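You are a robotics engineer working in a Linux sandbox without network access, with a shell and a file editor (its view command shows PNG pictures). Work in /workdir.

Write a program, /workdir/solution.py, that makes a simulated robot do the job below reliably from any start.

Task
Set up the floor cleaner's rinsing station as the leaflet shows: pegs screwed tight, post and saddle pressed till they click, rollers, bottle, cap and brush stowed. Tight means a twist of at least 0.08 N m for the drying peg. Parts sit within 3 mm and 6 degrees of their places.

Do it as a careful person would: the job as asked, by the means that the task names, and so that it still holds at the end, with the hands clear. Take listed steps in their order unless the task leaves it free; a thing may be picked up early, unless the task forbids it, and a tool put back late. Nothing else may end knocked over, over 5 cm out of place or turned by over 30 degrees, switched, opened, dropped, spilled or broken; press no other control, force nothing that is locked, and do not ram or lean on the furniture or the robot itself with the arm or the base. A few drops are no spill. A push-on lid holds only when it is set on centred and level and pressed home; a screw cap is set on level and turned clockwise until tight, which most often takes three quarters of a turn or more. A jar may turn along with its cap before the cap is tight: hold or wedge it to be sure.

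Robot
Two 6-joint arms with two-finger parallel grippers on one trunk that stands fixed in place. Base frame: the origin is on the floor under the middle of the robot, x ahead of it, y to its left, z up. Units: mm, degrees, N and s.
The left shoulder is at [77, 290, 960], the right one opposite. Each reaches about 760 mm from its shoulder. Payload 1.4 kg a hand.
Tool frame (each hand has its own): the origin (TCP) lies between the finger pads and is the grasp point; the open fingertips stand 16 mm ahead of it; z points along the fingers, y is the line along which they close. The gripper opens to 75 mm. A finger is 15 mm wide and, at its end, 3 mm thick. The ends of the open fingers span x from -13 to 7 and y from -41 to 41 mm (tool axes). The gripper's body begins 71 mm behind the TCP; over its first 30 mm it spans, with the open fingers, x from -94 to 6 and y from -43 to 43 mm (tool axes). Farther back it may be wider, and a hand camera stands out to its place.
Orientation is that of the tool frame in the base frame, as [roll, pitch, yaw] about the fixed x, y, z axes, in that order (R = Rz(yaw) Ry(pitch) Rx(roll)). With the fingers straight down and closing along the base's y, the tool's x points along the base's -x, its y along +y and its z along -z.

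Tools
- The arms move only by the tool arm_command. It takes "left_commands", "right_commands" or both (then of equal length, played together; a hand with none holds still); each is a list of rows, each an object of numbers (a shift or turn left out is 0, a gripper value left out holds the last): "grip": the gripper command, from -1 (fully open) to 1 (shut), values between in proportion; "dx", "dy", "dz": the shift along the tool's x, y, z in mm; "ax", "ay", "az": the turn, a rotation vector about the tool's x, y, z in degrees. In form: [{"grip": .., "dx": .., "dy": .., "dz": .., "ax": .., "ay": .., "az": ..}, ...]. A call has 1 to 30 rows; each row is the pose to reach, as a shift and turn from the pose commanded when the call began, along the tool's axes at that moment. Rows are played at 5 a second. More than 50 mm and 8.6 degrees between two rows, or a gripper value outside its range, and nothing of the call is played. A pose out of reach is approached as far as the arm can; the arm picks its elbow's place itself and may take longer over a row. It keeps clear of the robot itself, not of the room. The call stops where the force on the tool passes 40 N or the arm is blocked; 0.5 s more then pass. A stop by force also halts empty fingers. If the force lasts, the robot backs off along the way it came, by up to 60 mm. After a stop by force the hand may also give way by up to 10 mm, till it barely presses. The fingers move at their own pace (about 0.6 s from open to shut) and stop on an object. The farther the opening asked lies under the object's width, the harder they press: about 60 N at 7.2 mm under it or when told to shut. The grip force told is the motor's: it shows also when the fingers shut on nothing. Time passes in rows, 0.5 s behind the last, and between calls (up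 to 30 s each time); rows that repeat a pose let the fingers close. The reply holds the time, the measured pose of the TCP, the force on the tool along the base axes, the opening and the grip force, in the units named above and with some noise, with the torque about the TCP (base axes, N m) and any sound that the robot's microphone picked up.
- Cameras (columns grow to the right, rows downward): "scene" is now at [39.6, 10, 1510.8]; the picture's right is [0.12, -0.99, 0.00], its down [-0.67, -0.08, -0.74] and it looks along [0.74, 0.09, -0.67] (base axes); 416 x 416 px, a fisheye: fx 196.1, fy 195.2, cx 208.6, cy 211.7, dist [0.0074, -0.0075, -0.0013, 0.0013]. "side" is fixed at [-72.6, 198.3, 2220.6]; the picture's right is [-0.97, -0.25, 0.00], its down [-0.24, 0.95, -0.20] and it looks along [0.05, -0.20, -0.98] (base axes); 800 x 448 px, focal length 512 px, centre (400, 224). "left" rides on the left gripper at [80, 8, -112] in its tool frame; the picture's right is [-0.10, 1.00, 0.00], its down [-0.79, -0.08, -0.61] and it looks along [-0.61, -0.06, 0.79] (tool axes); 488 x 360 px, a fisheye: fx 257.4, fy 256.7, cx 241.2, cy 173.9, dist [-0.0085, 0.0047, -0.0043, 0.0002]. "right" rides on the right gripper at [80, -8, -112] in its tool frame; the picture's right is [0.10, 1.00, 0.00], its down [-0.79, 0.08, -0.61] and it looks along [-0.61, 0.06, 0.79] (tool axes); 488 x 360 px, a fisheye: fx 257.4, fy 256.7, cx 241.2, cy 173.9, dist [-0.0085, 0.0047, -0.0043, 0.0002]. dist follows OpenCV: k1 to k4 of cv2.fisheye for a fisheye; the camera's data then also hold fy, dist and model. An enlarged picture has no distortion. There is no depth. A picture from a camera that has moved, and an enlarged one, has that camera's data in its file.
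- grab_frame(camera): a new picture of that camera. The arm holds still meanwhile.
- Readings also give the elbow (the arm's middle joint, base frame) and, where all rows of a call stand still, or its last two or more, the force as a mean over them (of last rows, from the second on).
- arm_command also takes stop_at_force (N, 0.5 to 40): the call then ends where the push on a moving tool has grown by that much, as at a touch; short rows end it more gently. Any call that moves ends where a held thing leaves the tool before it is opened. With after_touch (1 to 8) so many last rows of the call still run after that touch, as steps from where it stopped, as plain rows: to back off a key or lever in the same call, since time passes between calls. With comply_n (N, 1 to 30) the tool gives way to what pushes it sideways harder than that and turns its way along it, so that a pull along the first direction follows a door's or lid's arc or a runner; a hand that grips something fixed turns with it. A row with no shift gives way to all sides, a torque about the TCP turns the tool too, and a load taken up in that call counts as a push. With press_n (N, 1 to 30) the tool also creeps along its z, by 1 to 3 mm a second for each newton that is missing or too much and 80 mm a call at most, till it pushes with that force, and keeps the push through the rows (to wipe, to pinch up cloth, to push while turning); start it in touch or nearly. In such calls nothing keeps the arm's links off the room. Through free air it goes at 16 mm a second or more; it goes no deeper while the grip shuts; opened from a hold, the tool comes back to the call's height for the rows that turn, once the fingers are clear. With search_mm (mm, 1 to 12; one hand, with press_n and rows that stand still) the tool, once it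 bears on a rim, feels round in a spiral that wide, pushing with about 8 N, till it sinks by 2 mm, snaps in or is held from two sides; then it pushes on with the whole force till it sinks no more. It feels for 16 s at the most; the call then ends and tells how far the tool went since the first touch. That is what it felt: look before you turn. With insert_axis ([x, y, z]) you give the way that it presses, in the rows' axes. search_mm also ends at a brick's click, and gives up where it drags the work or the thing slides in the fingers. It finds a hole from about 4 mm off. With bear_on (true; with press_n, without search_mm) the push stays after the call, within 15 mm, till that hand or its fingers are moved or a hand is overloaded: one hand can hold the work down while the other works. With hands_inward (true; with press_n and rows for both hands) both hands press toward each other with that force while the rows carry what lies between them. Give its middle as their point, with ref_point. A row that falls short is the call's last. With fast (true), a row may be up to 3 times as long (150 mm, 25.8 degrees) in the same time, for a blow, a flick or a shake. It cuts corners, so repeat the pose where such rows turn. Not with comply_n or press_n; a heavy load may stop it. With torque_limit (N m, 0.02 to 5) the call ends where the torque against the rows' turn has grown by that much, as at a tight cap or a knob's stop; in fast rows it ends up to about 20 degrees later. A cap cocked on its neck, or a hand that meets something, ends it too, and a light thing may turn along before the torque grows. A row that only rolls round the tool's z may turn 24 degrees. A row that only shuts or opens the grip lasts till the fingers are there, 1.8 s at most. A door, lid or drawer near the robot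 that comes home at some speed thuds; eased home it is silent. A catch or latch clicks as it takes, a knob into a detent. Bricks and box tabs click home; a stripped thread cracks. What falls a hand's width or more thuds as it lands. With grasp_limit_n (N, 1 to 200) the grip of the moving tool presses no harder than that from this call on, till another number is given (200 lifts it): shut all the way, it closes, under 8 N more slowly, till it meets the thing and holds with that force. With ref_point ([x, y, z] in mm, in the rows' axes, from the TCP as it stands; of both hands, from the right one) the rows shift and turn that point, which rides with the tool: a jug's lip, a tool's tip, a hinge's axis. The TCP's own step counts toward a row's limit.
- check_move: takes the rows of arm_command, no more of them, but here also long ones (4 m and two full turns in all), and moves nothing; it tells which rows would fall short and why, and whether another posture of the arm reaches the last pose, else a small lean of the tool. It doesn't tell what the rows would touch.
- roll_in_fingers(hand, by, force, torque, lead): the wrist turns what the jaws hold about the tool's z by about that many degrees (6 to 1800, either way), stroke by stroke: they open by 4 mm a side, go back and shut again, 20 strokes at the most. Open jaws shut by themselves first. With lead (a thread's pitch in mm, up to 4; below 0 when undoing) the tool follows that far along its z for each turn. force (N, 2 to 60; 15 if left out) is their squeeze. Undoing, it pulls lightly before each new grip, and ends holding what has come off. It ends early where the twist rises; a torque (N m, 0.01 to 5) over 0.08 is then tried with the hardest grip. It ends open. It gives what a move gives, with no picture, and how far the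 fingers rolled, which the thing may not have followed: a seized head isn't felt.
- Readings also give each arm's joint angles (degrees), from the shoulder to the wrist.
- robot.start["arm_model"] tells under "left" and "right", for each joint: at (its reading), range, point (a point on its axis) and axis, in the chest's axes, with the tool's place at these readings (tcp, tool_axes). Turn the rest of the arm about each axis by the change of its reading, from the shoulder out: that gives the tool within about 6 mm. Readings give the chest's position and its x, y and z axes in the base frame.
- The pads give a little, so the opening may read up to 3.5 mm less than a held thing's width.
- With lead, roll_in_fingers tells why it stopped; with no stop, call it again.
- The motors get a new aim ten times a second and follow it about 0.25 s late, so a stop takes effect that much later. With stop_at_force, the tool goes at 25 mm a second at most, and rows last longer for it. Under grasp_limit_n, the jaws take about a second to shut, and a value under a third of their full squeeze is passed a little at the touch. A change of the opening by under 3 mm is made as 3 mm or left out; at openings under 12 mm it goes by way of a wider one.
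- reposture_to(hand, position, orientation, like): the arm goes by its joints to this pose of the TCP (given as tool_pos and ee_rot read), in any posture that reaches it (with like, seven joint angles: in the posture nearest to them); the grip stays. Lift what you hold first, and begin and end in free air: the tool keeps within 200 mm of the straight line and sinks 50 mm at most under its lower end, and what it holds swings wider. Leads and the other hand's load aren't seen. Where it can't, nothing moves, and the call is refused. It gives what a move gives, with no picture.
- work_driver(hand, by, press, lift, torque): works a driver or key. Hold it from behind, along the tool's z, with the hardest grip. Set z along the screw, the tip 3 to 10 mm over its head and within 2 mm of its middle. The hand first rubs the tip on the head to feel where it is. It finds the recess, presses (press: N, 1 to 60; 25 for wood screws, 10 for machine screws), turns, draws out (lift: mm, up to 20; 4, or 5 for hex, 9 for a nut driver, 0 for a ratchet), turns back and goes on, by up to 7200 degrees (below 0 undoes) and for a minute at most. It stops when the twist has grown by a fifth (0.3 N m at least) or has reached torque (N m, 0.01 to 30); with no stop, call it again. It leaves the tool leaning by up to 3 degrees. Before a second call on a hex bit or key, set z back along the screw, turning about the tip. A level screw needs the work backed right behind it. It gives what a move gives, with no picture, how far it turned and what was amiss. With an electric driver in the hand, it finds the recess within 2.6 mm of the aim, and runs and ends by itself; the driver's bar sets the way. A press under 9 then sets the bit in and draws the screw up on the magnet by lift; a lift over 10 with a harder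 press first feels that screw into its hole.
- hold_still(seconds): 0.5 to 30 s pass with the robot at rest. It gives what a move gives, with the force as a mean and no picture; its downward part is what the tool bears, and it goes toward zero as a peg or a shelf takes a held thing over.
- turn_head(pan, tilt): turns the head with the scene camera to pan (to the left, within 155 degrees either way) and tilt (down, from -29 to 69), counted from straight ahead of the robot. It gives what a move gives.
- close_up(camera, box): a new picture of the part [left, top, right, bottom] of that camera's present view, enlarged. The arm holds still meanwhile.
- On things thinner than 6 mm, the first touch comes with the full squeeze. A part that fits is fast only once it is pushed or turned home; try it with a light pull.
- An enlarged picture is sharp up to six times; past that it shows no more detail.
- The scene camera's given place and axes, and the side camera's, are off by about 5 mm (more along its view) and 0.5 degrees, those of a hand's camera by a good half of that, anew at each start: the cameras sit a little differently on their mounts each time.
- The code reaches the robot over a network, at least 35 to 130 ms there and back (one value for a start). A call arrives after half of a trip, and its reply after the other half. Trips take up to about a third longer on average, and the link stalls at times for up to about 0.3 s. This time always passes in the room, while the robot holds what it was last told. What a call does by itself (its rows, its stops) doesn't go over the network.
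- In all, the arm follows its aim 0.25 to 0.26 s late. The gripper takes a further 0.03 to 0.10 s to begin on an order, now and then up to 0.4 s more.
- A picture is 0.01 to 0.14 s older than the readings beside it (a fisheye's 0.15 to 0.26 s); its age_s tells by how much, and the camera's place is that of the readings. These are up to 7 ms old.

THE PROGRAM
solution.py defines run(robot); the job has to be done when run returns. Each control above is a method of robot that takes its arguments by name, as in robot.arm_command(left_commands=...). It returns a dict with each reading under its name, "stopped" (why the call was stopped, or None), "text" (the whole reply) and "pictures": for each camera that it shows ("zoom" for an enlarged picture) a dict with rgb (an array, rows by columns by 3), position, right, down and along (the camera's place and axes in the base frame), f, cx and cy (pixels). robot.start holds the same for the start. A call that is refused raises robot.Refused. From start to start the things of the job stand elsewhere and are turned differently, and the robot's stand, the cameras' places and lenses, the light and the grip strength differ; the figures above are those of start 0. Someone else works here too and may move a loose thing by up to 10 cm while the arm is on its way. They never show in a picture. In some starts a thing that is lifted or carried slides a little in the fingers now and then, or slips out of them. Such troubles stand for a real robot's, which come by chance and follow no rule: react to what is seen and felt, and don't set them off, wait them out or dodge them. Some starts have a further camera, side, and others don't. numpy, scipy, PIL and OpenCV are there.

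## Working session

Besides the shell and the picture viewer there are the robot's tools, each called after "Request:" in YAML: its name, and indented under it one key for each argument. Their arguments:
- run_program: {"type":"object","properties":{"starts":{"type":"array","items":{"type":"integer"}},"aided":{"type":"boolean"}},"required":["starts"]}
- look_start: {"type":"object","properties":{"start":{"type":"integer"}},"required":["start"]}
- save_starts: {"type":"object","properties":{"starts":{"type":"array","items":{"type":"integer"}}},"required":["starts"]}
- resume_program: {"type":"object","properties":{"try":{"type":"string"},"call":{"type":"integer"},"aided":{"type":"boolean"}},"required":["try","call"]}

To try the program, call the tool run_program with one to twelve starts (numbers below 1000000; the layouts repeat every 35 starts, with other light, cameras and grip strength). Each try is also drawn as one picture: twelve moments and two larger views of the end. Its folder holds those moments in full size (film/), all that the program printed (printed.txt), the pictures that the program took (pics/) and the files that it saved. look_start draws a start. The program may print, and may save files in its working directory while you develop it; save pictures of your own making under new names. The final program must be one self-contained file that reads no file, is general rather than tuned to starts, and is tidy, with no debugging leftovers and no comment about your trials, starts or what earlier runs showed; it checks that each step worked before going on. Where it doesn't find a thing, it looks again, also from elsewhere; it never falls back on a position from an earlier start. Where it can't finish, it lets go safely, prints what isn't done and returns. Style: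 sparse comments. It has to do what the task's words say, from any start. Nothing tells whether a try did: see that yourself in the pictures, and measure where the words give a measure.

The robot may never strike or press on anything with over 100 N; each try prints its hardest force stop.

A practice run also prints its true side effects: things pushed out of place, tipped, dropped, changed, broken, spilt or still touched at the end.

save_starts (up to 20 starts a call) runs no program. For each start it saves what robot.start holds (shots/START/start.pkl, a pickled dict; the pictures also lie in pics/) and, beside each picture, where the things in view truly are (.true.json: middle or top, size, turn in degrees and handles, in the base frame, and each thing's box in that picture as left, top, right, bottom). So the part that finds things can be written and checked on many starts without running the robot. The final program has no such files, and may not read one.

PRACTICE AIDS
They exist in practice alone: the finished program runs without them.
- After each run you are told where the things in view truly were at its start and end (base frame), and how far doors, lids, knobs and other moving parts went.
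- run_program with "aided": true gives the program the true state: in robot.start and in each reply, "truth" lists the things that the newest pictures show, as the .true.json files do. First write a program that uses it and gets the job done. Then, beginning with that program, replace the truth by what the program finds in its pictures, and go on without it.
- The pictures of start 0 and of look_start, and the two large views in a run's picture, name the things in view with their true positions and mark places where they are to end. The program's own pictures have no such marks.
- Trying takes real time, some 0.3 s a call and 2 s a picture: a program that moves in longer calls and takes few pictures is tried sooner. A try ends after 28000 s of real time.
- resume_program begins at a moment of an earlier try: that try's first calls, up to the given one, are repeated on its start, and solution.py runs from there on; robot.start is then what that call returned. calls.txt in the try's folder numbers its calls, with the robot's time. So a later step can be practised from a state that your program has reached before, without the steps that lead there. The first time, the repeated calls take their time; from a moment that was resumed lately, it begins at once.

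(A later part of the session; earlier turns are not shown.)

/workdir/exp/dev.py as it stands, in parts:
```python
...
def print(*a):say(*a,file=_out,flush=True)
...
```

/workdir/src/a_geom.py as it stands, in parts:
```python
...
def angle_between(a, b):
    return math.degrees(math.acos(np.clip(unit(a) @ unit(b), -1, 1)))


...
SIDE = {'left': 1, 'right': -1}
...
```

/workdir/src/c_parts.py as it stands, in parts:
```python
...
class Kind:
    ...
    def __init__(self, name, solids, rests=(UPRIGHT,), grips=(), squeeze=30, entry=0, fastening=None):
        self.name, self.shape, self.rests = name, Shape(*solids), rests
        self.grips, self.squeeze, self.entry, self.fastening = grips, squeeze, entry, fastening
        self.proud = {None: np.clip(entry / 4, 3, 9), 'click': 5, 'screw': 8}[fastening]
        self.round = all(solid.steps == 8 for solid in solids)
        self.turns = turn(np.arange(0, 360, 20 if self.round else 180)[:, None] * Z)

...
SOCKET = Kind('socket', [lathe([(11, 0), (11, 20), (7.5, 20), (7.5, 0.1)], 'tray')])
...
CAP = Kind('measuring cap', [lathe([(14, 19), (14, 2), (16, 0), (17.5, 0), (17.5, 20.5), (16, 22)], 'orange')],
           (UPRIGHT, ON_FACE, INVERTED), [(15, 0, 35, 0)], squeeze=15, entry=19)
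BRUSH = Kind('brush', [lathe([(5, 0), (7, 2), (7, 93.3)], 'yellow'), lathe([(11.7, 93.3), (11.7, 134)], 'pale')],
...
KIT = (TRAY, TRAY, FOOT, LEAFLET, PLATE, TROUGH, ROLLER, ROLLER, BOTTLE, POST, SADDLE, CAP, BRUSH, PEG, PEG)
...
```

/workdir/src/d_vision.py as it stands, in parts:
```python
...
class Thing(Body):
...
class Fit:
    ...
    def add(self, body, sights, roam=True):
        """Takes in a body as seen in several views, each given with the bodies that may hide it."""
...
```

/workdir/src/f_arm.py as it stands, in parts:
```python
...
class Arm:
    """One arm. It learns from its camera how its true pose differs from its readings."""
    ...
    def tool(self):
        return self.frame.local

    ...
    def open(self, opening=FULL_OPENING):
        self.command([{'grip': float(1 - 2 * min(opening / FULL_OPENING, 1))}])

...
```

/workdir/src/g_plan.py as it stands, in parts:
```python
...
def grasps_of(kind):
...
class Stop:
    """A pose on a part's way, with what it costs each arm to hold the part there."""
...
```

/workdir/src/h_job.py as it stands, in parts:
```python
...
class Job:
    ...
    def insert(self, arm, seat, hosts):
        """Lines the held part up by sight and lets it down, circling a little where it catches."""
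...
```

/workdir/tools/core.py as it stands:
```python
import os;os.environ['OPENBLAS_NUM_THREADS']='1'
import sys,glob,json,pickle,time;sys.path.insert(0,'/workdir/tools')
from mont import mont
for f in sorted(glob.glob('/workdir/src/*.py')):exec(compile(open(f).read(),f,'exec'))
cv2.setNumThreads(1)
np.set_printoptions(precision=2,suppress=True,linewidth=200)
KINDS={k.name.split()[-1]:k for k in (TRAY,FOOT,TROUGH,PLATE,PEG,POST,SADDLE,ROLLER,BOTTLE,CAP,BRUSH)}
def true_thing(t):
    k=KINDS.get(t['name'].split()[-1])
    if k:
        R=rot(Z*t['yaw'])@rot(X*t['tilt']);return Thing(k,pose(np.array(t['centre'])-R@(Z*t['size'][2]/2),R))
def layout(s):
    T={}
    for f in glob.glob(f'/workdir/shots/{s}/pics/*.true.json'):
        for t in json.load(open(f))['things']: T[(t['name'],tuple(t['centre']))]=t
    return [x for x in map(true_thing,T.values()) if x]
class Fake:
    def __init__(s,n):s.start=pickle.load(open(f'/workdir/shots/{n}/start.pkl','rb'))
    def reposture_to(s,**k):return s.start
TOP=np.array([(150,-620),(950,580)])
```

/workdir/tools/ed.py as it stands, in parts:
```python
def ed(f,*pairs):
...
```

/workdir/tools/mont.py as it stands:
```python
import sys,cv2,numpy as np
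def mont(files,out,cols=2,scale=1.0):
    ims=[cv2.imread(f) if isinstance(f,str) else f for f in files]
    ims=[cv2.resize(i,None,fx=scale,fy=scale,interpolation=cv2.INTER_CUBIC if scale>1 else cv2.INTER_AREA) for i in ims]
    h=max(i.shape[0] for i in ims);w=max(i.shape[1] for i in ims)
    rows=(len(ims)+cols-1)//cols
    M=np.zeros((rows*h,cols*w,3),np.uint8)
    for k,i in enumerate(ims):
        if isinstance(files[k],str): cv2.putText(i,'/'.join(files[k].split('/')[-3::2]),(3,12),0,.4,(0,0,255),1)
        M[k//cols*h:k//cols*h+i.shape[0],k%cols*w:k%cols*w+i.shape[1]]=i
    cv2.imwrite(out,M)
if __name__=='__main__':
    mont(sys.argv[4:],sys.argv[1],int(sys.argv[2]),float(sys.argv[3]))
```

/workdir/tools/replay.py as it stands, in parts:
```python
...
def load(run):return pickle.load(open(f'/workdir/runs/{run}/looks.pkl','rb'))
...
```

```bash
cd /workdir && cat > tools/e8a.py <<'E'
import glob,collections,numpy as np
R=collections.defaultdict(list)
for f in sorted(glob.glob('runs/020*/dev.txt')):
    L=[l.split() for l in open(f) if 'TRIAL' in l or 'AFTER' in l]
    for i,l in enumerate(L):
        if l[0]=='TRIAL':
            a=L[i+1] if i+1<len(L) and L[i+1][0]=='AFTER' else None
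            R[l[1],l[2]].append((float(l[3]),float(l[4]),float(l[5]),float(l[7]),)+((float(a[2]),float(a[3]),float(a[5])) if a else (0,0,0)))
for k in sorted(R):
    a=np.array(R[k]);print(k,len(a),'depth',np.sort(a[:,2]).round(0).astype(int).tolist(),'slide max %.1f %.1f foot %.1f'%tuple(a[:,4:].max(0)),'mean',a[:,4:].mean(0).round(1))
E
./py tools/e8a.py; cat /tmp/t1.txt /tmp/t2.txt | awk '{k=$3" "$4; n[k]++; if ($0~/FAIL/) f[k]++} END{for(k in n) print k, n[k], f[k]+0}' | sort
```

```text
('peg', 'f3') 18 depth [-12, 5, 5, 5, 5, 6, 6, 6, 6, 6, 6, 6, 6, 6, 6, 6, 6, 6] slide max 4.4 2.8 foot 2.3 mean [0.9 0.7 0.6]
('peg', 'f3w') 17 depth [5, 5, 6, 6, 6, 6, 6, 6, 6, 6, 6, 6, 6, 6, 6, 6, 6] slide max 2.6 5.8 foot 1.5 mean [0.6 0.9 0.3]
('peg', 'f6') 18 depth [-14, 5, 5, 6, 6, 6, 6, 6, 6, 6, 6, 6, 6, 6, 6, 6, 6, 6] slide max 1.9 1.1 foot 1.1 mean [0.5 0.4 0.2]
('peg', 'old') 18 depth [-1, 2, 6, 6, 6, 6, 6, 6, 6, 6, 6, 6, 6, 6, 6, 6, 6, 6] slide max 4.2 5.0 foot 1.7 mean [0.6 0.6 0.3]
('plate', 'f3') 15 depth [18, 20, 21, 22, 23, 23, 24, 24, 24, 26, 27, 28, 29, 30, 31] slide max 3.0 0.7 foot 1.4 mean [1.3 0.3 0.5]
('plate', 'f3w') 15 depth [18, 21, 22, 23, 25, 26, 27, 28, 28, 28, 28, 29, 29, 30, 33] slide max 2.2 1.2 foot 1.1 mean [1.1 0.3 0.4]
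('plate', 'f6') 15 depth [26, 26, 28, 29, 29, 31, 33, 33, 33, 35, 35, 35, 35, 36, 36] slide max 2.8 1.7 foot 0.9 mean [0.9 0.4 0.5]
('plate', 'old') 15 depth [8, 8, 8, 8, 9, 10, 10, 10, 11, 12, 12, 12, 12, 13, 18] slide max 2.5 2.0 foot 1.5 mean [0.8 0.5 0.4]
('post', 'f3') 15 depth [15, 15, 18, 20, 20, 21, 22, 22, 22, 22, 22, 22, 22, 23, 23] slide max 2.1 1.1 foot 0.3 mean [0.5 0.3 0.2]
('post', 'f3w') 15 depth [15, 16, 17, 18, 19, 19, 20, 20, 20, 22, 22, 22, 22, 22, 23] slide max 0.9 0.6 foot 0.4 mean [0.4 0.3 0.2]
('post', 'f6') 15 depth [0, 20, 21, 21, 22, 22, 22, 22, 22, 22, 22, 22, 22, 22, 23] slide max 1.5 0.9 foot 0.3 mean [0.5 0.3 0.1]
('post', 'old') 15 depth [8, 8, 9, 10, 11, 11, 11, 11, 11, 11, 12, 13, 13, 13, 14] slide max 0.7 0.4 foot 0.4 mean [0.4 0.2 0.2]
('saddle', 'f3') 15 depth [10, 10, 12, 12, 12, 12, 12, 13, 13, 13, 13, 13, 13, 13, 13] slide max 1.4 1.2 foot 0.7 mean [0.5 0.4 0.2]
('saddle', 'f3w') 15 depth [12, 12, 12, 12, 12, 12, 12, 12, 13, 13, 13, 13, 13, 13, 13] slide max 1.5 0.9 foot 0.8 mean [0.4 0.4 0.4]
('saddle', 'f6') 15 depth [10, 11, 11, 12, 12, 12, 12, 12, 12, 13, 13, 13, 13, 13, 13] slide max 1.3 1.4 foot 0.7 mean [0.3 0.3 0.3]
('saddle', 'old') 15 depth [6, 6, 7, 8, 9, 9, 9, 9, 9, 10, 11, 11, 11, 12, 13] slide max 0.6 1.4 foot 0.7 mean [0.2 0.3 0.2]
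('trough', 'f3') 15 depth [5, 9, 9, 10, 10, 10, 10, 10, 10, 10, 10, 10, 11, 11, 11] slide max 1.0 0.5 foot 0.6 mean [0.4 0.2 0.3]
('trough', 'f3w') 15 depth [9, 10, 10, 10, 10, 10, 10, 10, 10, 10, 10, 10, 10, 11, 11] slide max 0.5 0.4 foot 1.0 mean [0.3 0.2 0.4]
('trough', 'f6') 15 depth [9, 10, 10, 10, 10, 10, 10, 10, 10, 10, 10, 10, 11, 11, 11] slide max 1.4 0.3 foot 1.0 mean [0.5 0.2 0.4]
('trough', 'old') 15 depth [5, 5, 6, 8, 9, 9, 9, 9, 10, 10, 10, 10, 10, 10, 11] slide max 1.0 0.5 foot 0.6 mean [0.4 0.2 0.4]
bottle 1 21 0
brush 1 22 0
cap 1 11 0
cap 2 8 7
peg 1 37 37
plate 0 15 0
post 1 14 0
post 2 10 0
roller 1 43 2
saddle 1 6 0
saddle 2 7 0
saddle 3 6 1
trough 1 20 20
```

```bash
cd /workdir && cat tools/tumble.py; ls /tmp/fail_* | head -80; cat tools/sum.sh; cat tools/ed.py; cat tools/build.sh
```

```text
from core import *
rng=np.random.default_rng(int(sys.argv[1]));names=sys.argv[3:]
for it in range(int(sys.argv[2])):
    s=rng.integers(20);th=layout(s);R=Fake(s);arms=[Arm(R,h) for h in SIDE];t0=time.time()
    th+=[Thing(SOCKET,pose(t.pose[:3,3])) for t in th if t.kind in SLENDER]
    done={0:[t for t in th if t.kind is FOOT][0]};N=rng.choice([n for n in STEPS if not names or STEPS[n][0].name.split()[-1] in names])
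    for n,(kind,host,off) in STEPS.items():
        seat=done[host].pose@pose(off);c=[t for t in th if t.kind is kind and t not in done.values()]
        if not c:c=[Thing(kind,seat)];th+=c
        p=c[0]
        if n==N:break
        p.frame.local=seat;done[n]=p
    oth=[t for t in th if t is not p];rel=Relief(oth)
    for _ in range(300):
        xy=p.middle[:2]+rng.normal(size=2)*45+(rng.random()<.3)*rng.random()*(seat[:2,3]-p.middle[:2]);ri=rng.integers(min(1,len(kind.rests)-1),len(kind.rests))
        yaw=rng.uniform(0,360) if N>2 else heading(p.pose[:3,0])+rng.normal()*25
        T=shift(*xy)@kind.resting(kind.rests[ri],yaw,TABLE);T=shift(z=-rel.clearance(kind.shape,T))@T
        low=apply(T,kind.shape.corners)[:,2].min()
        if xy[0]>200 and (low<745 or 757<low<759) and free_space(oth,apply(T,kind.shape.specks(500)[0])).min()>-.5:break
    else:continue
    p.frame.local=T;o=''
    for k in range(5):
        try:arm,g,spot=next_move(arms,p,seat,TOP,oth)
        except Trouble as e:o+='FAIL';pickle.dump((s,[(t.kind.name,t.pose) for t in oth],kind.name,p.pose,seat),open(f'/tmp/fail_{sys.argv[1]}_{it}.pkl','wb'));break
        o+=f"{arm.hand[0].upper()}{angle_between(-Z,(p.pose@g.tool)[:3,2]):.0f}"+('r' if g.rolled else '')+('>' if spot is not None else '')
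        if spot is None:break
        p.frame.local=spot
    else:o+='LOOP'
    print(it,s,kind.name.split()[-1],ri,xy.round(),round(yaw),round(low),o,'%.0fs'%(time.time()-t0),flush=True)
/tmp/fail_1_10.pkl
/tmp/fail_1_100.pkl
/tmp/fail_1_101.pkl
/tmp/fail_1_103.pkl
/tmp/fail_1_104.pkl
/tmp/fail_1_108.pkl
/tmp/fail_1_109.pkl
/tmp/fail_1_15.pkl
/tmp/fail_1_20.pkl
/tmp/fail_1_25.pkl
/tmp/fail_1_29.pkl
/tmp/fail_1_33.pkl
/tmp/fail_1_39.pkl
/tmp/fail_1_4.pkl
/tmp/fail_1_43.pkl
/tmp/fail_1_44.pkl
/tmp/fail_1_49.pkl
/tmp/fail_1_52.pkl
/tmp/fail_1_53.pkl
/tmp/fail_1_57.pkl
/tmp/fail_1_60.pkl
/tmp/fail_1_64.pkl
/tmp/fail_1_69.pkl
/tmp/fail_1_71.pkl
/tmp/fail_1_77.pkl
/tmp/fail_1_79.pkl
/tmp/fail_1_8.pkl
/tmp/fail_1_80.pkl
/tmp/fail_1_82.pkl
/tmp/fail_1_87.pkl
/tmp/fail_1_88.pkl
/tmp/fail_1_94.pkl
/tmp/fail_1_97.pkl
/tmp/fail_1_99.pkl
/tmp/fail_2_0.pkl
/tmp/fail_2_10.pkl
/tmp/fail_2_101.pkl
/tmp/fail_2_104.pkl
/tmp/fail_2_108.pkl
/tmp/fail_2_109.pkl
/tmp/fail_2_15.pkl
/tmp/fail_2_20.pkl
/tmp/fail_2_28.pkl
/tmp/fail_2_30.pkl
/tmp/fail_2_32.pkl
/tmp/fail_2_33.pkl
/tmp/fail_2_34.pkl
/tmp/fail_2_37.pkl
/tmp/fail_2_38.pkl
/tmp/fail_2_39.pkl
/tmp/fail_2_43.pkl
/tmp/fail_2_46.pkl
/tmp/fail_2_47.pkl
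/tmp/fail_2_49.pkl
/tmp/fail_2_5.pkl
/tmp/fail_2_57.pkl
/tmp/fail_2_66.pkl
/tmp/fail_2_67.pkl
/tmp/fail_2_72.pkl
/tmp/fail_2_77.pkl
/tmp/fail_2_81.pkl
/tmp/fail_2_86.pkl
/tmp/fail_2_89.pkl
/tmp/fail_2_9.pkl
/tmp/fail_2_90.pkl
/tmp/fail_2_91.pkl
/tmp/fail_2_93.pkl
#!/bin/sh
for d in /workdir/runs/$1_start*; do echo "== $(basename $d)"; awk '/^STEP/{s=$2} /Looking again|VERDICT|DROP|survey:| NO |heard: *[^ s]|Traceback|Error|Not done/{print s": "$0}' $d/dev.txt | cut -c1-${2:-150}; done
def ed(f,*pairs):
    f='/workdir/'+f;s=open(f).read()
    for a,b in zip(pairs[::2],pairs[1::2]):
        if isinstance(a,tuple):
            i=s.index(a[0]);j=s.index(a[1],i+1) if a[1] else len(s);s=s[:i]+b+s[j:]
        else:
            assert s.count(a)==1,(s.count(a),a);s=s.replace(a,b)
    open(f,'w').write(s)
#!/bin/sh
# build.sh [extra dev files]
cd /workdir; cat src/*.py "$@" > solution.py; python3 -m py_compile solution.py
```

```bash
cd /workdir && cat exp/dev.py exp/t2.py exp/drop.py; ls runs | tail -30
```

```text
# ---- development harness
import pickle,time,os
np.set_printoptions(precision=2,suppress=True,linewidth=200)
_out=open('dev.txt','w');say=print
def print(*a):say(*a,file=_out,flush=True)
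KINDS={k.name.split()[-1]:k for k in (TRAY,FOOT,TROUGH,PLATE,PEG,POST,SADDLE,ROLLER,BOTTLE,CAP,BRUSH)}
def true_thing(t):
    k=KINDS.get(t['name'].split()[-1])
    if k:
        R=rot(Z*t['yaw'])@rot(X*t['tilt']);return Thing(k,pose(np.array(t['centre'])-R@(Z*t['size'][2]/2),R))
class Spy:
    def __init__(s,robot):s.r=robot;s.start=robot.start;s.Refused=robot.Refused;s.n=0;s.t=0;s.truth=None;s.world={};s.collect=False;s.keys=set(robot.start)|{'taken','left_mean force','right_mean force','stops so far'}
    def __getattr__(s,name):
        def f(**k):
            r=getattr(s.r,name)(**k);s.n+=1;s.t=r.get('time_s',s.t);s.last=r
            if r.get('pictures') and r.get('truth'):s.truth=r['truth']
            if s.collect:s.world.update({(t['name'],tuple(t['centre'])):t for t in r.get('truth') or ()})
            for key in r:
                if 'heard' in key or (key not in s.keys and 'times;' not in key and 'allow' not in key and 'stopped' not in key):print(f'   [{s.n}] {key}:',str(r[key])[:200]);s.keys.add(key)
            if r.get('stopped'):print(f'   [{s.n}] STOPPED',r['stopped'])
            return r
        return f
_View=View.__init__
def _v(self,picture,frame):_View(self,picture,frame);self.picture={k:picture[k] for k in('f','cx','cy')}
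View.__init__=_v
LOOKS=[]
def pack(v):return dict(v.picture,jpg=cv2.imencode('.jpg',v.rgb[...,::-1],[cv2.IMWRITE_JPEG_QUALITY,97,cv2.IMWRITE_JPEG_SAMPLING_FACTOR,0x111111])[1],cam=v.frame.world)
_look=Job.look
def look(self,arm,part,spreads,hosts=(),*a,**k):
    t0=time.process_time();b=part.frame.local;tool=arm.tool;hb=[h.frame.local for h in hosts]
    state=dict(things=[(t.kind.name,t.pose,'held' if t is arm.held else t.frame.parent is not None) for t in self.things],part=self.things.index(part),hosts=[self.things.index(h) for h in hosts],spreads=spreads,hand=arm.hand,
        arms=[{k:getattr(x,k) for k in('hand','errors','covariance','base','end','q','opening','studied','goal')}|{'mount':x.camera.frame.local} for x in self.arms])
    ok=_look(self,arm,part,spreads,hosts,*a,**k);fit,views=self.last_fit
    d=gap(b,part.frame.local,part.shape.middle);e=gap(tool,arm.tool)
    print(f' look{len(LOOKS)} [{self.robot.n}] t{self.robot.t:.0f} {arm.hand[0]} {part.kind.name.split()[-1]}{"*" if part is arm.held else ""} {"ok" if ok else "NO"}',' '.join(f'{t.body.kind.name.split()[-1][:2]}{"S" if t.view.frame is self.scene.frame else "H" if t.view.frame is arm.camera.frame else "W"}{t.support*100:.0f}' for t in fit.traces),
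      'd',d.round(1).tolist(),'arm',e[:3].round(1).tolist(),'%.1f'%norm(e[3:]),'host',[round(norm(gap(x,h.frame.local)[:3]),1) for x,h in zip(hb,hosts)],'cpu%.1f'%(time.process_time()-t0))
    LOOKS.append(dict(state,views=[dict(pack(v),uv=[t.pixels().astype('f4') for t in fit.traces if t.view is v]) for v in views],truth=self.robot.truth))
    return ok
Job.look=look
def save():pickle.dump(LOOKS,open('looks.pkl','wb'))

FINDS=[]
def fmt(m):return '/'.join('%.0f'%(100*x) for x in (m.merit,m.colour,m.support,m.seen))
def terr(robot,kind,T):
    c=[x for x in map(true_thing,robot.world.values()) if x and (x.kind is kind or kind.name=='station' and x.kind is FOOT)]
    return min([norm(x.middle-apply(T,x.shape.middle)) for x in c],default=-1)
_find=find
def find(kind,sights,things,hints=()):
    t0=time.process_time();m=_find(kind,sights,things,hints)
    for s in sights:
        if not hasattr(s,'packed'):s.packed=dict(pack(s.view),limbs=[(l.shape.solids[0].sections.copy(),l.pose) for l in s.limbs])
    print(f' find{len(FINDS)} [{SPY.n}]',len(sights),kind.name,fmt(m),apply(m.pose,kind.shape.middle).round(),m.pose[:3,2],'err %.0f'%terr(SPY,kind,m.pose),'cpu%.0f'%(time.process_time()-t0))
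    FINDS.append(dict(kind=kind.name,sights=[s.packed for s in sights],cams=[s.view.frame.world for s in sights],top=sights[0].tabletop,things=[(t.kind.name,t.pose) for t in things],hints=hints,match=tuple(m),truth=list(SPY.world.values()),call=SPY.n))
    return m
_appraise=appraise;_confirm=Job.confirm;_survey=Job.survey;NOTES=[]
def appraise(*a):
    global LASTM;LASTM=_appraise(*a);return LASTM
def confirm(self,thing,overview):
    ok=_confirm(self,thing,overview);NOTES.append(thing.kind.name.split()[-1][:3]+' '+fmt(LASTM))
    if not ok:print('  survey: GONE',NOTES[-1],thing.middle.round(),'err %.0f'%terr(SPY,thing.kind,thing.pose))
    return ok
def survey(self):
    t0=time.process_time();NOTES.clear();_survey(self);print(' confirm',' '.join(NOTES),'cpu%.0f'%(time.process_time()-t0))
Job.confirm=confirm;Job.survey=survey
_mosaic=Camera.mosaic
def mosaic(self):
    SPY.world={};SPY.collect=True;v=_mosaic(self);SPY.collect=False;return v
Camera.mosaic=mosaic
def verdict():
    ts=[t for t in map(true_thing,SPY.world.values()) if t];foot=[t for t in ts if t.kind is FOOT]
    if not foot:return
    P={0:np.zeros(3)};out=[]
    for s,(k,h,p) in STEPS.items():
        P[s]=P[h]+p;c=apply(foot[0].pose,P[s]+k.shape.middle);t=min([t for t in ts if t.kind is k],key=lambda t:norm(t.middle-c),default=None)
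        out.append('%.1f/%.0f'%(norm(t.middle-c),angle_between(t.pose[:3,2],Z)) if t else '-')
    print('VERDICT',*out,'t%.0f'%SPY.t,'cpu%.0f'%time.process_time())
_run=run
def run(robot):
    global SPY;SPY=Spy(robot)
    try:_run(SPY)
    except Exception:
        import traceback;print(traceback.format_exc())
    finally:save();pickle.dump(FINDS,open('finds.pkl','wb'));verdict()

# ---- practice drops
_rng=None;DROPS={};_mount=Job.mount;_command=Arm.command;_grip=Job.grip;STATE={'left':None,'step':0}
def mount(self,step):
    global _rng
    if _rng is None:
        _rng=np.random.default_rng(int(abs(self.foot.middle[0]*1000)))
        DROPS.update({int(s):int(_rng.integers(6,34)) for s in _rng.choice(np.arange(2,12),NDROP,replace=False)});print('plan',DROPS)
    STATE['step']=step;return _mount(self,step)
def grip(self,arm,part,grasp):
    _grip(self,arm,part,grasp);STATE['left']=DROPS.pop(STATE['step'],None)
    print('  grasp',arm.hand,'lean %.0f'%angle_between(arm.tool[:3,2],-Z),'rolled' if grasp.rolled else '',grasp.tool[:3,3],grasp.width,arm.opening)
def command(self,rows,**k):
    if self.held and STATE['left'] is not None:
        if STATE['left']<=len(rows):
            n=STATE['left'];STATE['left']=None;g=float(1-2*min((self.opening+8)/75,1))
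            self.read(self.robot.arm_command(**{self.hand+'_commands':rows[:n-1]+[dict(r,grip=g) for r in rows[n-1:n+1]]}))
            print('DROP',self.held.kind.name,self.held.middle.round());self.stay()
            raise Trouble('practice drop')
        STATE['left']-=len(rows)
    return _command(self,rows,**k)
Job.mount=mount;Job.grip=grip;Arm.command=command;NDROP=3
016_start18
016_start19
016_start45
016_start46
016_start47
017_start0
017_start1
018_start14
018_start15
018_start16
018_start19
018_start47
018_start70
018_start71
018_start72
018_start73
018_start82
019_start16
019_start47
019_start51
019_start74
019_start75
019_start76
019_start77
019_start78
020_start14
020_start16
020_start76
020_start77
020_start82
```

```bash
cd /workdir && cat tools/core.py; cat > tools/why.py <<'E'
from core import *
K={k.name:k for k in (*KIT,SOCKET)}
for f in sys.argv[1:]:
    s,oth,name,T,seat=pickle.load(open(f'/tmp/fail_{f}.pkl','rb'));R=Fake(s);arms=[Arm(R,h) for h in SIDE]
    oth=[Thing(K[n],P) for n,P in oth];kind=K[name];g=grasps_of(kind)
    print(f,name,T[:3,3].round(),T[:3,2].round(2),seat[:3,3].round())
    for lab,st in (('start',Stop(arms,kind,g,T,oth)),('end',Stop(arms,kind,g,seat,oth,True))):
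        for arm in arms:
            c=st.costs[arm][0];ok=np.isfinite(c)
            d=collections.defaultdict(set)
            for t,r,w in zip(g.tool[ok],g.rolled[ok],g.width[ok]):
                if not r:d[w,int(round(t[2,3]/20)*20)].add(int(round(angle_between(-Z,t[:3,2])*(1 if t[2,0]>0 else -1))))
            print(' ',lab,arm.hand,{(int(k[0]),k[1]):sorted(v) for k,v in sorted(d.items())})
E
./py tools/why.py 1_71 1_79 1_88 1_101 1_94 1_104 1_77 1_82
```

```text
import os;os.environ['OPENBLAS_NUM_THREADS']='1'
import sys,glob,json,pickle,time;sys.path.insert(0,'/workdir/tools')
from mont import mont
for f in sorted(glob.glob('/workdir/src/*.py')):exec(compile(open(f).read(),f,'exec'))
cv2.setNumThreads(1)
np.set_printoptions(precision=2,suppress=True,linewidth=200)
KINDS={k.name.split()[-1]:k for k in (TRAY,FOOT,TROUGH,PLATE,PEG,POST,SADDLE,ROLLER,BOTTLE,CAP,BRUSH)}
def true_thing(t):
    k=KINDS.get(t['name'].split()[-1])
    if k:
        R=rot(Z*t['yaw'])@rot(X*t['tilt']);return Thing(k,pose(np.array(t['centre'])-R@(Z*t['size'][2]/2),R))
def layout(s):
    T={}
    for f in glob.glob(f'/workdir/shots/{s}/pics/*.true.json'):
        for t in json.load(open(f))['things']: T[(t['name'],tuple(t['centre']))]=t
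    return [x for x in map(true_thing,T.values()) if x]
class Fake:
    def __init__(s,n):s.start=pickle.load(open(f'/workdir/shots/{n}/start.pkl','rb'))
    def reposture_to(s,**k):return s.start
TOP=np.array([(150,-620),(950,580)])
1_71 drying peg [294. -68. 749.] [-0.46 -0.89  0.  ] [322.  78. 760.]
  start left {}
  start right {}
  end left {(18, 20): [-50, -40, -30, -20, 20], (18, 40): [-60, -50, -40, -30, -20, -10, 0, 10, 20, 30, 40], (18, 60): [-60, -50, -40, -30, -20, -10, 0, 10, 20, 30, 40], (18, 80): [-60, -50, -40, -30, -20, -10, 0, 10, 20, 30, 40]}
  end right {(18, 20): [-40, -30, -20, 20], (18, 40): [-40, -30, -20, -10, 0, 10, 20], (18, 60): [-50, -40, -30, -20, -10, 0, 10, 20], (18, 80): [-60, -50, -40, -30, -20, -10, 0, 10]}
1_79 drying peg [ 260. -316.  753.] [0.97 0.24 0.  ] [312. -31. 760.]
  start left {}
  start right {}
  end left {(18, 20): [-60, -50, -40, -30, -20, 20], (18, 40): [-70, -60, -50, -40, -30, -20, -10, 0, 10, 20, 30], (18, 60): [-60, -50, -40, -30, -20, -10, 0, 10, 20, 30], (18, 80): [-70, -60, -50, -40, -30, -20, -10, 0, 10, 20, 30]}
  end right {(18, 20): [-40, -30, -20, 20], (18, 40): [-40, -30, -20, -10, 0, 10, 20, 30], (18, 60): [-50, -40, -30, -20, -10, 0, 10, 20, 30], (18, 80): [-60, -50, -40, -30, -20, -10, 0, 10, 20, 30, 40]}
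1_88 drying peg [ 296. -271.  753.] [ 0.36 -0.93  0.  ] [532.  96. 760.]
  start left {}
  start right {}
  end left {(18, 20): [-50, -40, -30, -20], (18, 40): [-60, -50, -40, -30, -20, -10], (18, 60): [-60, -50, -40, -30, -20, -10], (18, 80): [-70, -60, -50, -40, -30, -20]}
  end right {(18, 40): [-40], (18, 60): [-40], (18, 80): [-50, -40]}
1_101 drying peg [ 402. -266.  753.] [-0.99  0.12  0.  ] [542.  70. 760.]
  start left {}
  start right {}
  end left {(18, 20): [-60, -50, -40, -30, -20], (18, 40): [-60, -50, -40, -30, -20], (18, 60): [-60, -50, -40, -30, -20], (18, 80): [-70, -60, -50, -40, -30, -20]}
  end right {(18, 20): [-40], (18, 40): [-50, -40], (18, 60): [-50, -40], (18, 80): [-60, -50, -40]}
1_94 measuring cap [ 276. -417.  766.] [ 0. -0. -1.] [368. -11. 858.]
  start left {}
  start right {(35, 0): [-170, -160, -150, 170, 180]}
  end left {(35, 20): [-70, -60, -50, -40, -30, -20, -10, 0, 10, 20, 30, 40, 50, 60]}
  end right {(35, 20): [-70, -60, -50, -40, -30, -20, -10, 0, 10, 20, 30, 40, 50, 60]}
1_104 measuring cap [ 344. -322.  766.] [-0. -0. -1.] [362. -89. 858.]
  start left {}
  start right {(35, 0): [-170, -160, -150, 170, 180]}
  end left {(35, 20): [-40, -30, -20, 20, 30]}
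  end right {(35, 20): [-70, -60, -50, -40, -30, -20, -10, 0, 10, 20, 30, 40, 50, 60]}
1_77 rinsing trough [314. 310. 769.] [-1.   -0.08  0.  ] [381.  29. 758.]
  start left {}
  start right {}
  end left {(58, 20): [-40, -30, -20], (58, 40): [-50, -40, -30, -20, -10, 0, 10]}
  end right {(58, 20): [-40, -30, -20], (58, 40): [-40, -30, -20, -10, 0]}
1_82 rinsing trough [393. 250. 773.] [-0.99  0.14  0.  ] [358. -41. 758.]
  start left {}
  start right {}
  end left {(58, 20): [-40, -30, -20], (58, 40): [-50, -40, -30, -20, -10, 0]}
  end right {(58, 20): [-40, -30, -20], (58, 40): [-50, -40, -30, -20, -10, 0, 10]}
```

```bash
cd /workdir && cat > /tmp/e.py <<'E'
import sys;sys.path.insert(0,'/workdir/tools')
from ed import ed
ed('src/c_parts.py',"20 if self.round else 180","18 if self.round else 180")
E
./py /tmp/e.py; ./py tools/why.py 1_71 1_79 1_88 1_101; rm /tmp/fail_*; (./py tools/tumble.py 3 20 peg > /tmp/t1.txt &  ./py tools/tumble.py 4 24 cap > /tmp/t2.txt; wait); cat /tmp/t1.txt /tmp/t2.txt
```

```text
1_71 drying peg [294. -68. 749.] [-0.46 -0.89  0.  ] [322.  78. 760.]
  start left {(18, 20): [-110, -100, -90, -80], (18, 40): [-120, -110, -100, -90], (18, 60): [-110], (18, 80): [-100]}
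  start right {(18, 20): [70, 80], (18, 40): [60], (18, 60): [60, 70, 80, 90], (18, 80): [60, 70, 80, 90]}
  end left {(18, 20): [-50, -40, -30, -20, 20, 30], (18, 40): [-60, -50, -40, -30, -20, -10, 0, 10, 20, 30, 40], (18, 60): [-60, -50, -40, -30, -20, -10, 0, 10, 20, 30, 40], (18, 80): [-60, -50, -40, -30, -20, -10, 0, 10, 20, 30, 40, 50, 60]}
  end right {(18, 20): [-40, -30, -20, 20], (18, 40): [-40, -30, -20, -10, 0, 10, 20, 30], (18, 60): [-50, -40, -30, -20, -10, 0, 10, 20, 30], (18, 80): [-60, -50, -40, -30, -20, -10, 0, 20, 30]}
1_79 drying peg [ 260. -316.  753.] [0.97 0.24 0.  ] [312. -31. 760.]
  start left {}
  start right {(18, 80): [-100, -90]}
  end left {(18, 20): [-60, -50, -40, -30, -20, 20], (18, 40): [-70, -60, -50, -40, -30, -20, -10, 0, 10, 20, 30], (18, 60): [-60, -50, -40, -30, -20, -10, 0, 10, 20, 30, 40], (18, 80): [-70, -60, -50, -40, -30, -20, -10, 0, 10, 20, 30, 40]}
  end right {(18, 20): [-40, -30, -20, 20], (18, 40): [-40, -30, -20, -10, 0, 10, 20, 30], (18, 60): [-50, -40, -30, -20, -10, 0, 10, 20, 30], (18, 80): [-60, -50, -40, -30, -20, -10, 0, 10, 20, 30, 40]}
1_88 drying peg [ 296. -271.  753.] [ 0.36 -0.93  0.  ] [532.  96. 760.]
  start left {}
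  start right {(18, 60): [-120, -110], (18, 80): [-100, -90, -80, 90, 100]}
  end left {(18, 20): [-50, -40, -30, -20], (18, 40): [-60, -50, -40, -30, -20, -10], (18, 60): [-60, -50, -40, -30, -20, -10], (18, 80): [-70, -60, -50, -40, -30, -20]}
  end right {(18, 40): [-40], (18, 60): [-40], (18, 80): [-50, -40]}
1_101 drying peg [ 402. -266.  753.] [-0.99  0.12  0.  ] [542.  70. 760.]
  start left {}
  start right {}
  end left {(18, 20): [-60, -50, -40, -30, -20], (18, 40): [-60, -50, -40, -30, -20], (18, 60): [-60, -50, -40, -30, -20], (18, 80): [-70, -60, -50, -40, -30, -20]}
  end right {(18, 20): [-40], (18, 40): [-50, -40], (18, 60): [-50, -40], (18, 80): [-60, -50, -40]}
0 16 peg 1 [ 285. -460.] 299 744 R10>R40 5s
1 16 peg 1 [ 286. -347.] 349 744 R10>R0>R40 28s
2 12 peg 1 [ 288. -505.] 268 744 FAIL 21s
3 2 peg 1 [ 397. -301.] 150 758 R54>R30 6s
4 18 peg 1 [ 342. -307.] 282 744 R30>R30 5s
5 5 peg 1 [ 414. -132.] 237 744 R30 4s
6 6 peg 1 [372. -47.] 251 740 L0>L30 5s
7 7 peg 1 [ 356. -321.] 75 744 R20>L30 4s
8 17 peg 1 [ 305. -337.] 180 744 R0>L20 9s
9 8 peg 1 [ 441. -210.] 327 744 R10>R30 4s
10 12 peg 1 [ 291. -259.] 286 740 R20>L30 11s
11 1 peg 1 [ 265. -296.] 20 744 R30 0s
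12 18 peg 1 [ 313. -328.] 257 744 R30>R30 5s
13 7 peg 1 [ 361. -221.] 173 744 R10>L30 7s
14 13 peg 1 [ 486. -202.] 155 744 R0>R30 4s
15 13 peg 1 [ 469. -221.] 254 744 R30>R40 4s
16 8 peg 1 [ 237. -289.] 235 740 R10>R30 3s
17 1 peg 1 [ 323. -220.] 235 758 R10>R30 5s
18 8 peg 1 [ 436. -277.] 119 744 FAIL 16s
19 0 peg 1 [ 374. -248.] 119 744 FAIL 19s
0 14 cap 2 [ 322. -387.] 349 744 FAIL 7s
1 11 cap 2 [ 370. -321.] 240 744 FAIL 7s
2 1 cap 1 [ 431. -351.] 126 744 R27>R40 3s
3 4 cap 1 [ 326. -372.] 96 744 R20>R30 3s
4 19 cap 2 [ 284. -258.] 80 744 FAIL 7s
5 3 cap 1 [ 356. -329.] 329 744 R30 0s
6 0 cap 1 [ 403. -245.] 350 744 R40 0s
7 6 cap 1 [ 452. -315.] 39 744 R27 0s
8 16 cap 2 [ 221. -473.] 284 744 FAIL 6s
9 1 cap 1 [ 320. -273.] 81 744 R20>R40 3s
10 1 cap 2 [ 337. -276.] 175 744 FAIL 7s
11 13 cap 2 [ 407. -331.] 53 744 FAIL 7s
12 1 cap 2 [ 415. -246.] 266 744 FAIL 7s
13 7 cap 2 [ 389. -200.] 293 744 FAIL 8s
14 18 cap 2 [ 414. -298.] 323 744 FAIL 8s
15 10 cap 1 [ 451. -325.] 214 744 R30 0s
16 14 cap 1 [ 306. -410.] 137 744 R30 0s
17 15 cap 2 [ 257. -400.] 233 744 FAIL 7s
18 6 cap 1 [ 407. -300.] 134 744 R20>R20 3s
19 6 cap 2 [ 381. -256.] 283 744 FAIL 6s
20 12 cap 1 [ 383. -405.] 347 744 R30>L30 3s
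21 0 cap 2 [ 401. -233.] 323 744 FAIL 6s
22 5 cap 2 [ 508. -258.] 292 744 FAIL 6s
23 13 cap 2 [ 439. -227.] 313 744 FAIL 6s
```

```bash
cd /workdir && for s in 16 77 76; do echo == $s; grep -n "host \[\([2-9]\|[1-9][0-9]\)\.\|STEP\|Looking again" runs/020_start$s/dev.txt | cut -c1-220; done
```

```text
== 16
70:STEP 1 rinsing trough 98
129:STEP 2 scrubbing plate 336
191:STEP 3 drying peg 589
216: look87 [722] t884 r peg* ok foH62 foS63 foW68 peH68 peS79 peW66 d [0.9, 0.1, -0.6, -0.4, 1.3, 0.3] arm [-0.2, 1.7, 1.8] 0.3 host [5.1] cpu1.0
220: look89 [742] t905 r peg* ok foH63 foS64 foW67 peH64 peS70 peW72 d [-0.3, -0.0, -0.6, 0.3, -2.6, 1.9] arm [-0.8, 0.5, 3.3] 0.5 host [4.6] cpu0.9
238: look98 [828] t987 r peg* ok foH30 foS44 foW28 peH66 peS73 peW56 d [-2.2, -0.0, 2.1, 0.2, -2.1, 1.9] arm [0.5, -1.5, -4.0] 0.3 host [2.3] cpu0.9
240:Looking again: the right arm does not reach far enough
245:STEP 3 drying peg 844
338:STEP 4 drying peg 1317
361:STEP 5 parking post 1438
427:STEP 6 parking saddle 1723
494:Looking again: the parking saddle does not go in
497:STEP 6 parking saddle 2027
== 77
62:STEP 1 rinsing trough 93
125:Looking again: the rinsing trough does not go in
128:STEP 1 rinsing trough 412
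137:STEP 2 scrubbing plate 450
196:STEP 3 drying peg 715
221: look92 [850] t997 r peg* ok foH68 foS63 foW70 peH64 peS64 peW64 d [0.2, 0.2, -0.4, -0.6, -0.3, 0.5] arm [-0.3, 0.2, 4.2] 0.3 host [4.7] cpu0.9
233: look98 [906] t1051 r peg* ok foH69 foS59 foW70 peH65 peS73 peW65 d [0.4, 0.1, -0.8, 0.1, -0.5, 0.0] arm [-1.4, 1.2, 2.6] 0.3 host [6.6] cpu0.8
241: look102 [945] t1088 r peg* ok foH68 foS59 foW70 peH64 peS71 peW60 d [0.6, -0.3, -0.8, 0.6, -0.1, -0.1] arm [-1.7, 0.3, 4.6] 0.2 host [2.9] cpu0.9
247: look105 [971] t1114 r peg* ok foH64 foS60 foW70 peH63 peS58 peW59 d [-0.3, 0.3, 0.1, -0.3, -0.9, -0.0] arm [-1.8, -0.5, -0.2] 0.2 host [5.5] cpu0.9
267:STEP 4 drying peg 1058
290:STEP 5 parking post 1181
364:STEP 6 parking saddle 1511
== 76
62:STEP 1 rinsing trough 94
124:STEP 2 scrubbing plate 377
182:STEP 3 drying peg 637
254:STEP 4 drying peg 978
281:STEP 5 parking post 1127
348:STEP 6 parking saddle 1426
```

```bash
cd /workdir && cat > /tmp/e.py <<'E'
import sys;sys.path.insert(0,'/workdir/tools')
from ed import ed
ed('src/c_parts.py',"[(15, 0, 35, 0)]","[(15, 0, 35, 0), (6, 0, 35, 3)]")
E
./py /tmp/e.py; (./py tools/why.py 3_2 3_18 3_19 4_0 4_1 > /tmp/t1.txt &  ./py tools/tumble.py 4 24 cap > /tmp/t2.txt; wait); cat /tmp/t1.txt /tmp/t2.txt
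```

```text
3_2 drying peg [ 334. -506.  753.] [-1.    0.04  0.  ] [205. -21. 760.]
  start left {}
  start right {(18, 40): [60], (18, 60): [60, 70], (18, 80): [60, 70, 80, 90]}
  end left {(18, 40): [0, 10, 20, 30], (18, 60): [0, 10, 20, 30], (18, 80): [-20, -10, 0, 10, 20, 30]}
  end right {(18, 40): [0, 10, 20, 30], (18, 60): [0, 10, 20, 30], (18, 80): [-20, -10, 0, 10, 20, 30]}
3_18 drying peg [ 396. -300.  753.] [0.87 0.49 0.  ] [582. -42. 760.]
  start left {}
  start right {}
  end left {(18, 40): [-40], (18, 60): [-40], (18, 80): [-60, -50, -40]}
  end right {(18, 20): [-50, -40, -30], (18, 40): [-60, -50, -40, -30], (18, 60): [-60, -50, -40, -30], (18, 80): [-70, -60, -50, -40, -30]}
3_19 drying peg [ 333. -270.  753.] [0.88 0.48 0.  ] [489.  98. 760.]
  start left {}
  start right {}
  end left {(18, 20): [-60, -50, -40, -30, -20], (18, 40): [-70, -60, -50, -40, -30, -20, -10, 0, 10, 20], (18, 60): [-60, -50, -40, -30, -20, -10, 0, 10, 20], (18, 80): [-70, -60, -50, -40, -30, -20, -10, 0, 10]}
  end right {(18, 20): [-40, -30], (18, 40): [-50, -40, -30], (18, 60): [-50, -40, -30], (18, 80): [-60, -50, -40, -30]}
4_0 measuring cap [ 322. -387.  766.] [-0. -0. -1.] [436.  -9. 858.]
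  start left {}
  start right {(35, 0): [-170, -160, -150, -140, 130, 140, 150, 160, 170, 180]}
  end left {(35, 0): [-70, -60, -50, -40, -30, -20, -10, 0, 10, 20, 30, 40, 50, 60], (35, 20): [-70, -60, -50, -40, -30, -20, -10, 10, 20, 30, 40, 50, 60, 70]}
  end right {(35, 0): [-70, -60, -50, -40, -30, -20, -10, 0, 10, 20, 30, 40, 50, 60], (35, 20): [-70, -60, -50, -40, -30, -20, -10, 0, 10, 20, 30, 40, 50, 60, 70]}
4_1 measuring cap [ 370. -321.  766.] [-0.  0. -1.] [446. 100. 858.]
  start left {(35, 0): [130]}
  start right {(35, 0): [-170, -160, -150, -140, 130, 140, 150, 160, 170, 180]}
  end left {(35, 0): [-70, -60, -50, -40, -30, -20, -10, 0, 10, 20, 30, 40, 50, 60], (35, 20): [-70, -60, -50, -40, -30, -20, -10, 0, 10, 20, 30, 40, 50, 60, 70]}
  end right {(35, 0): [-70, -60, -50, -40, -30, 20, 30, 40, 50], (35, 20): [-70, -60, -50, -40, -30, 20, 30, 40, 50]}
0 14 cap 2 [ 322. -387.] 349 744 R40>L30 5s
1 11 cap 2 [ 370. -321.] 240 744 R50>R30 5s
2 1 cap 1 [ 431. -351.] 126 744 R27>R40 4s
3 4 cap 1 [ 326. -372.] 96 744 R20>R30 5s
4 19 cap 2 [ 284. -258.] 80 744 L50>L30 5s
5 3 cap 1 [ 356. -329.] 329 744 R30 0s
6 0 cap 1 [ 403. -245.] 350 744 R40 0s
7 6 cap 1 [ 452. -315.] 39 744 R27 0s
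8 16 cap 2 [ 221. -473.] 284 744 R40>L30 4s
9 1 cap 1 [ 320. -273.] 81 744 R20>R40 4s
10 1 cap 2 [ 337. -276.] 175 744 L50>L30 5s
11 13 cap 2 [ 407. -331.] 53 744 R50>R30 5s
12 1 cap 2 [ 415. -246.] 266 744 L50>L30 5s
13 7 cap 2 [ 389. -200.] 293 744 L50>R30 5s
14 18 cap 2 [ 414. -298.] 323 744 R50>R10>R40 20s
15 10 cap 1 [ 451. -325.] 214 744 R30 0s
16 14 cap 1 [ 306. -410.] 137 744 R30 0s
17 15 cap 2 [ 257. -400.] 233 744 R40>L30 5s
18 6 cap 1 [ 407. -300.] 134 744 R20>R20 5s
19 6 cap 2 [ 381. -256.] 283 744 L50>L30 5s
20 12 cap 1 [ 383. -405.] 347 744 R30>L30 5s
21 0 cap 2 [ 401. -233.] 323 744 R50>R20 5s
22 5 cap 2 [ 508. -258.] 292 744 R40>R20 4s
23 13 cap 2 [ 439. -227.] 313 744 R50>R30 5s
```

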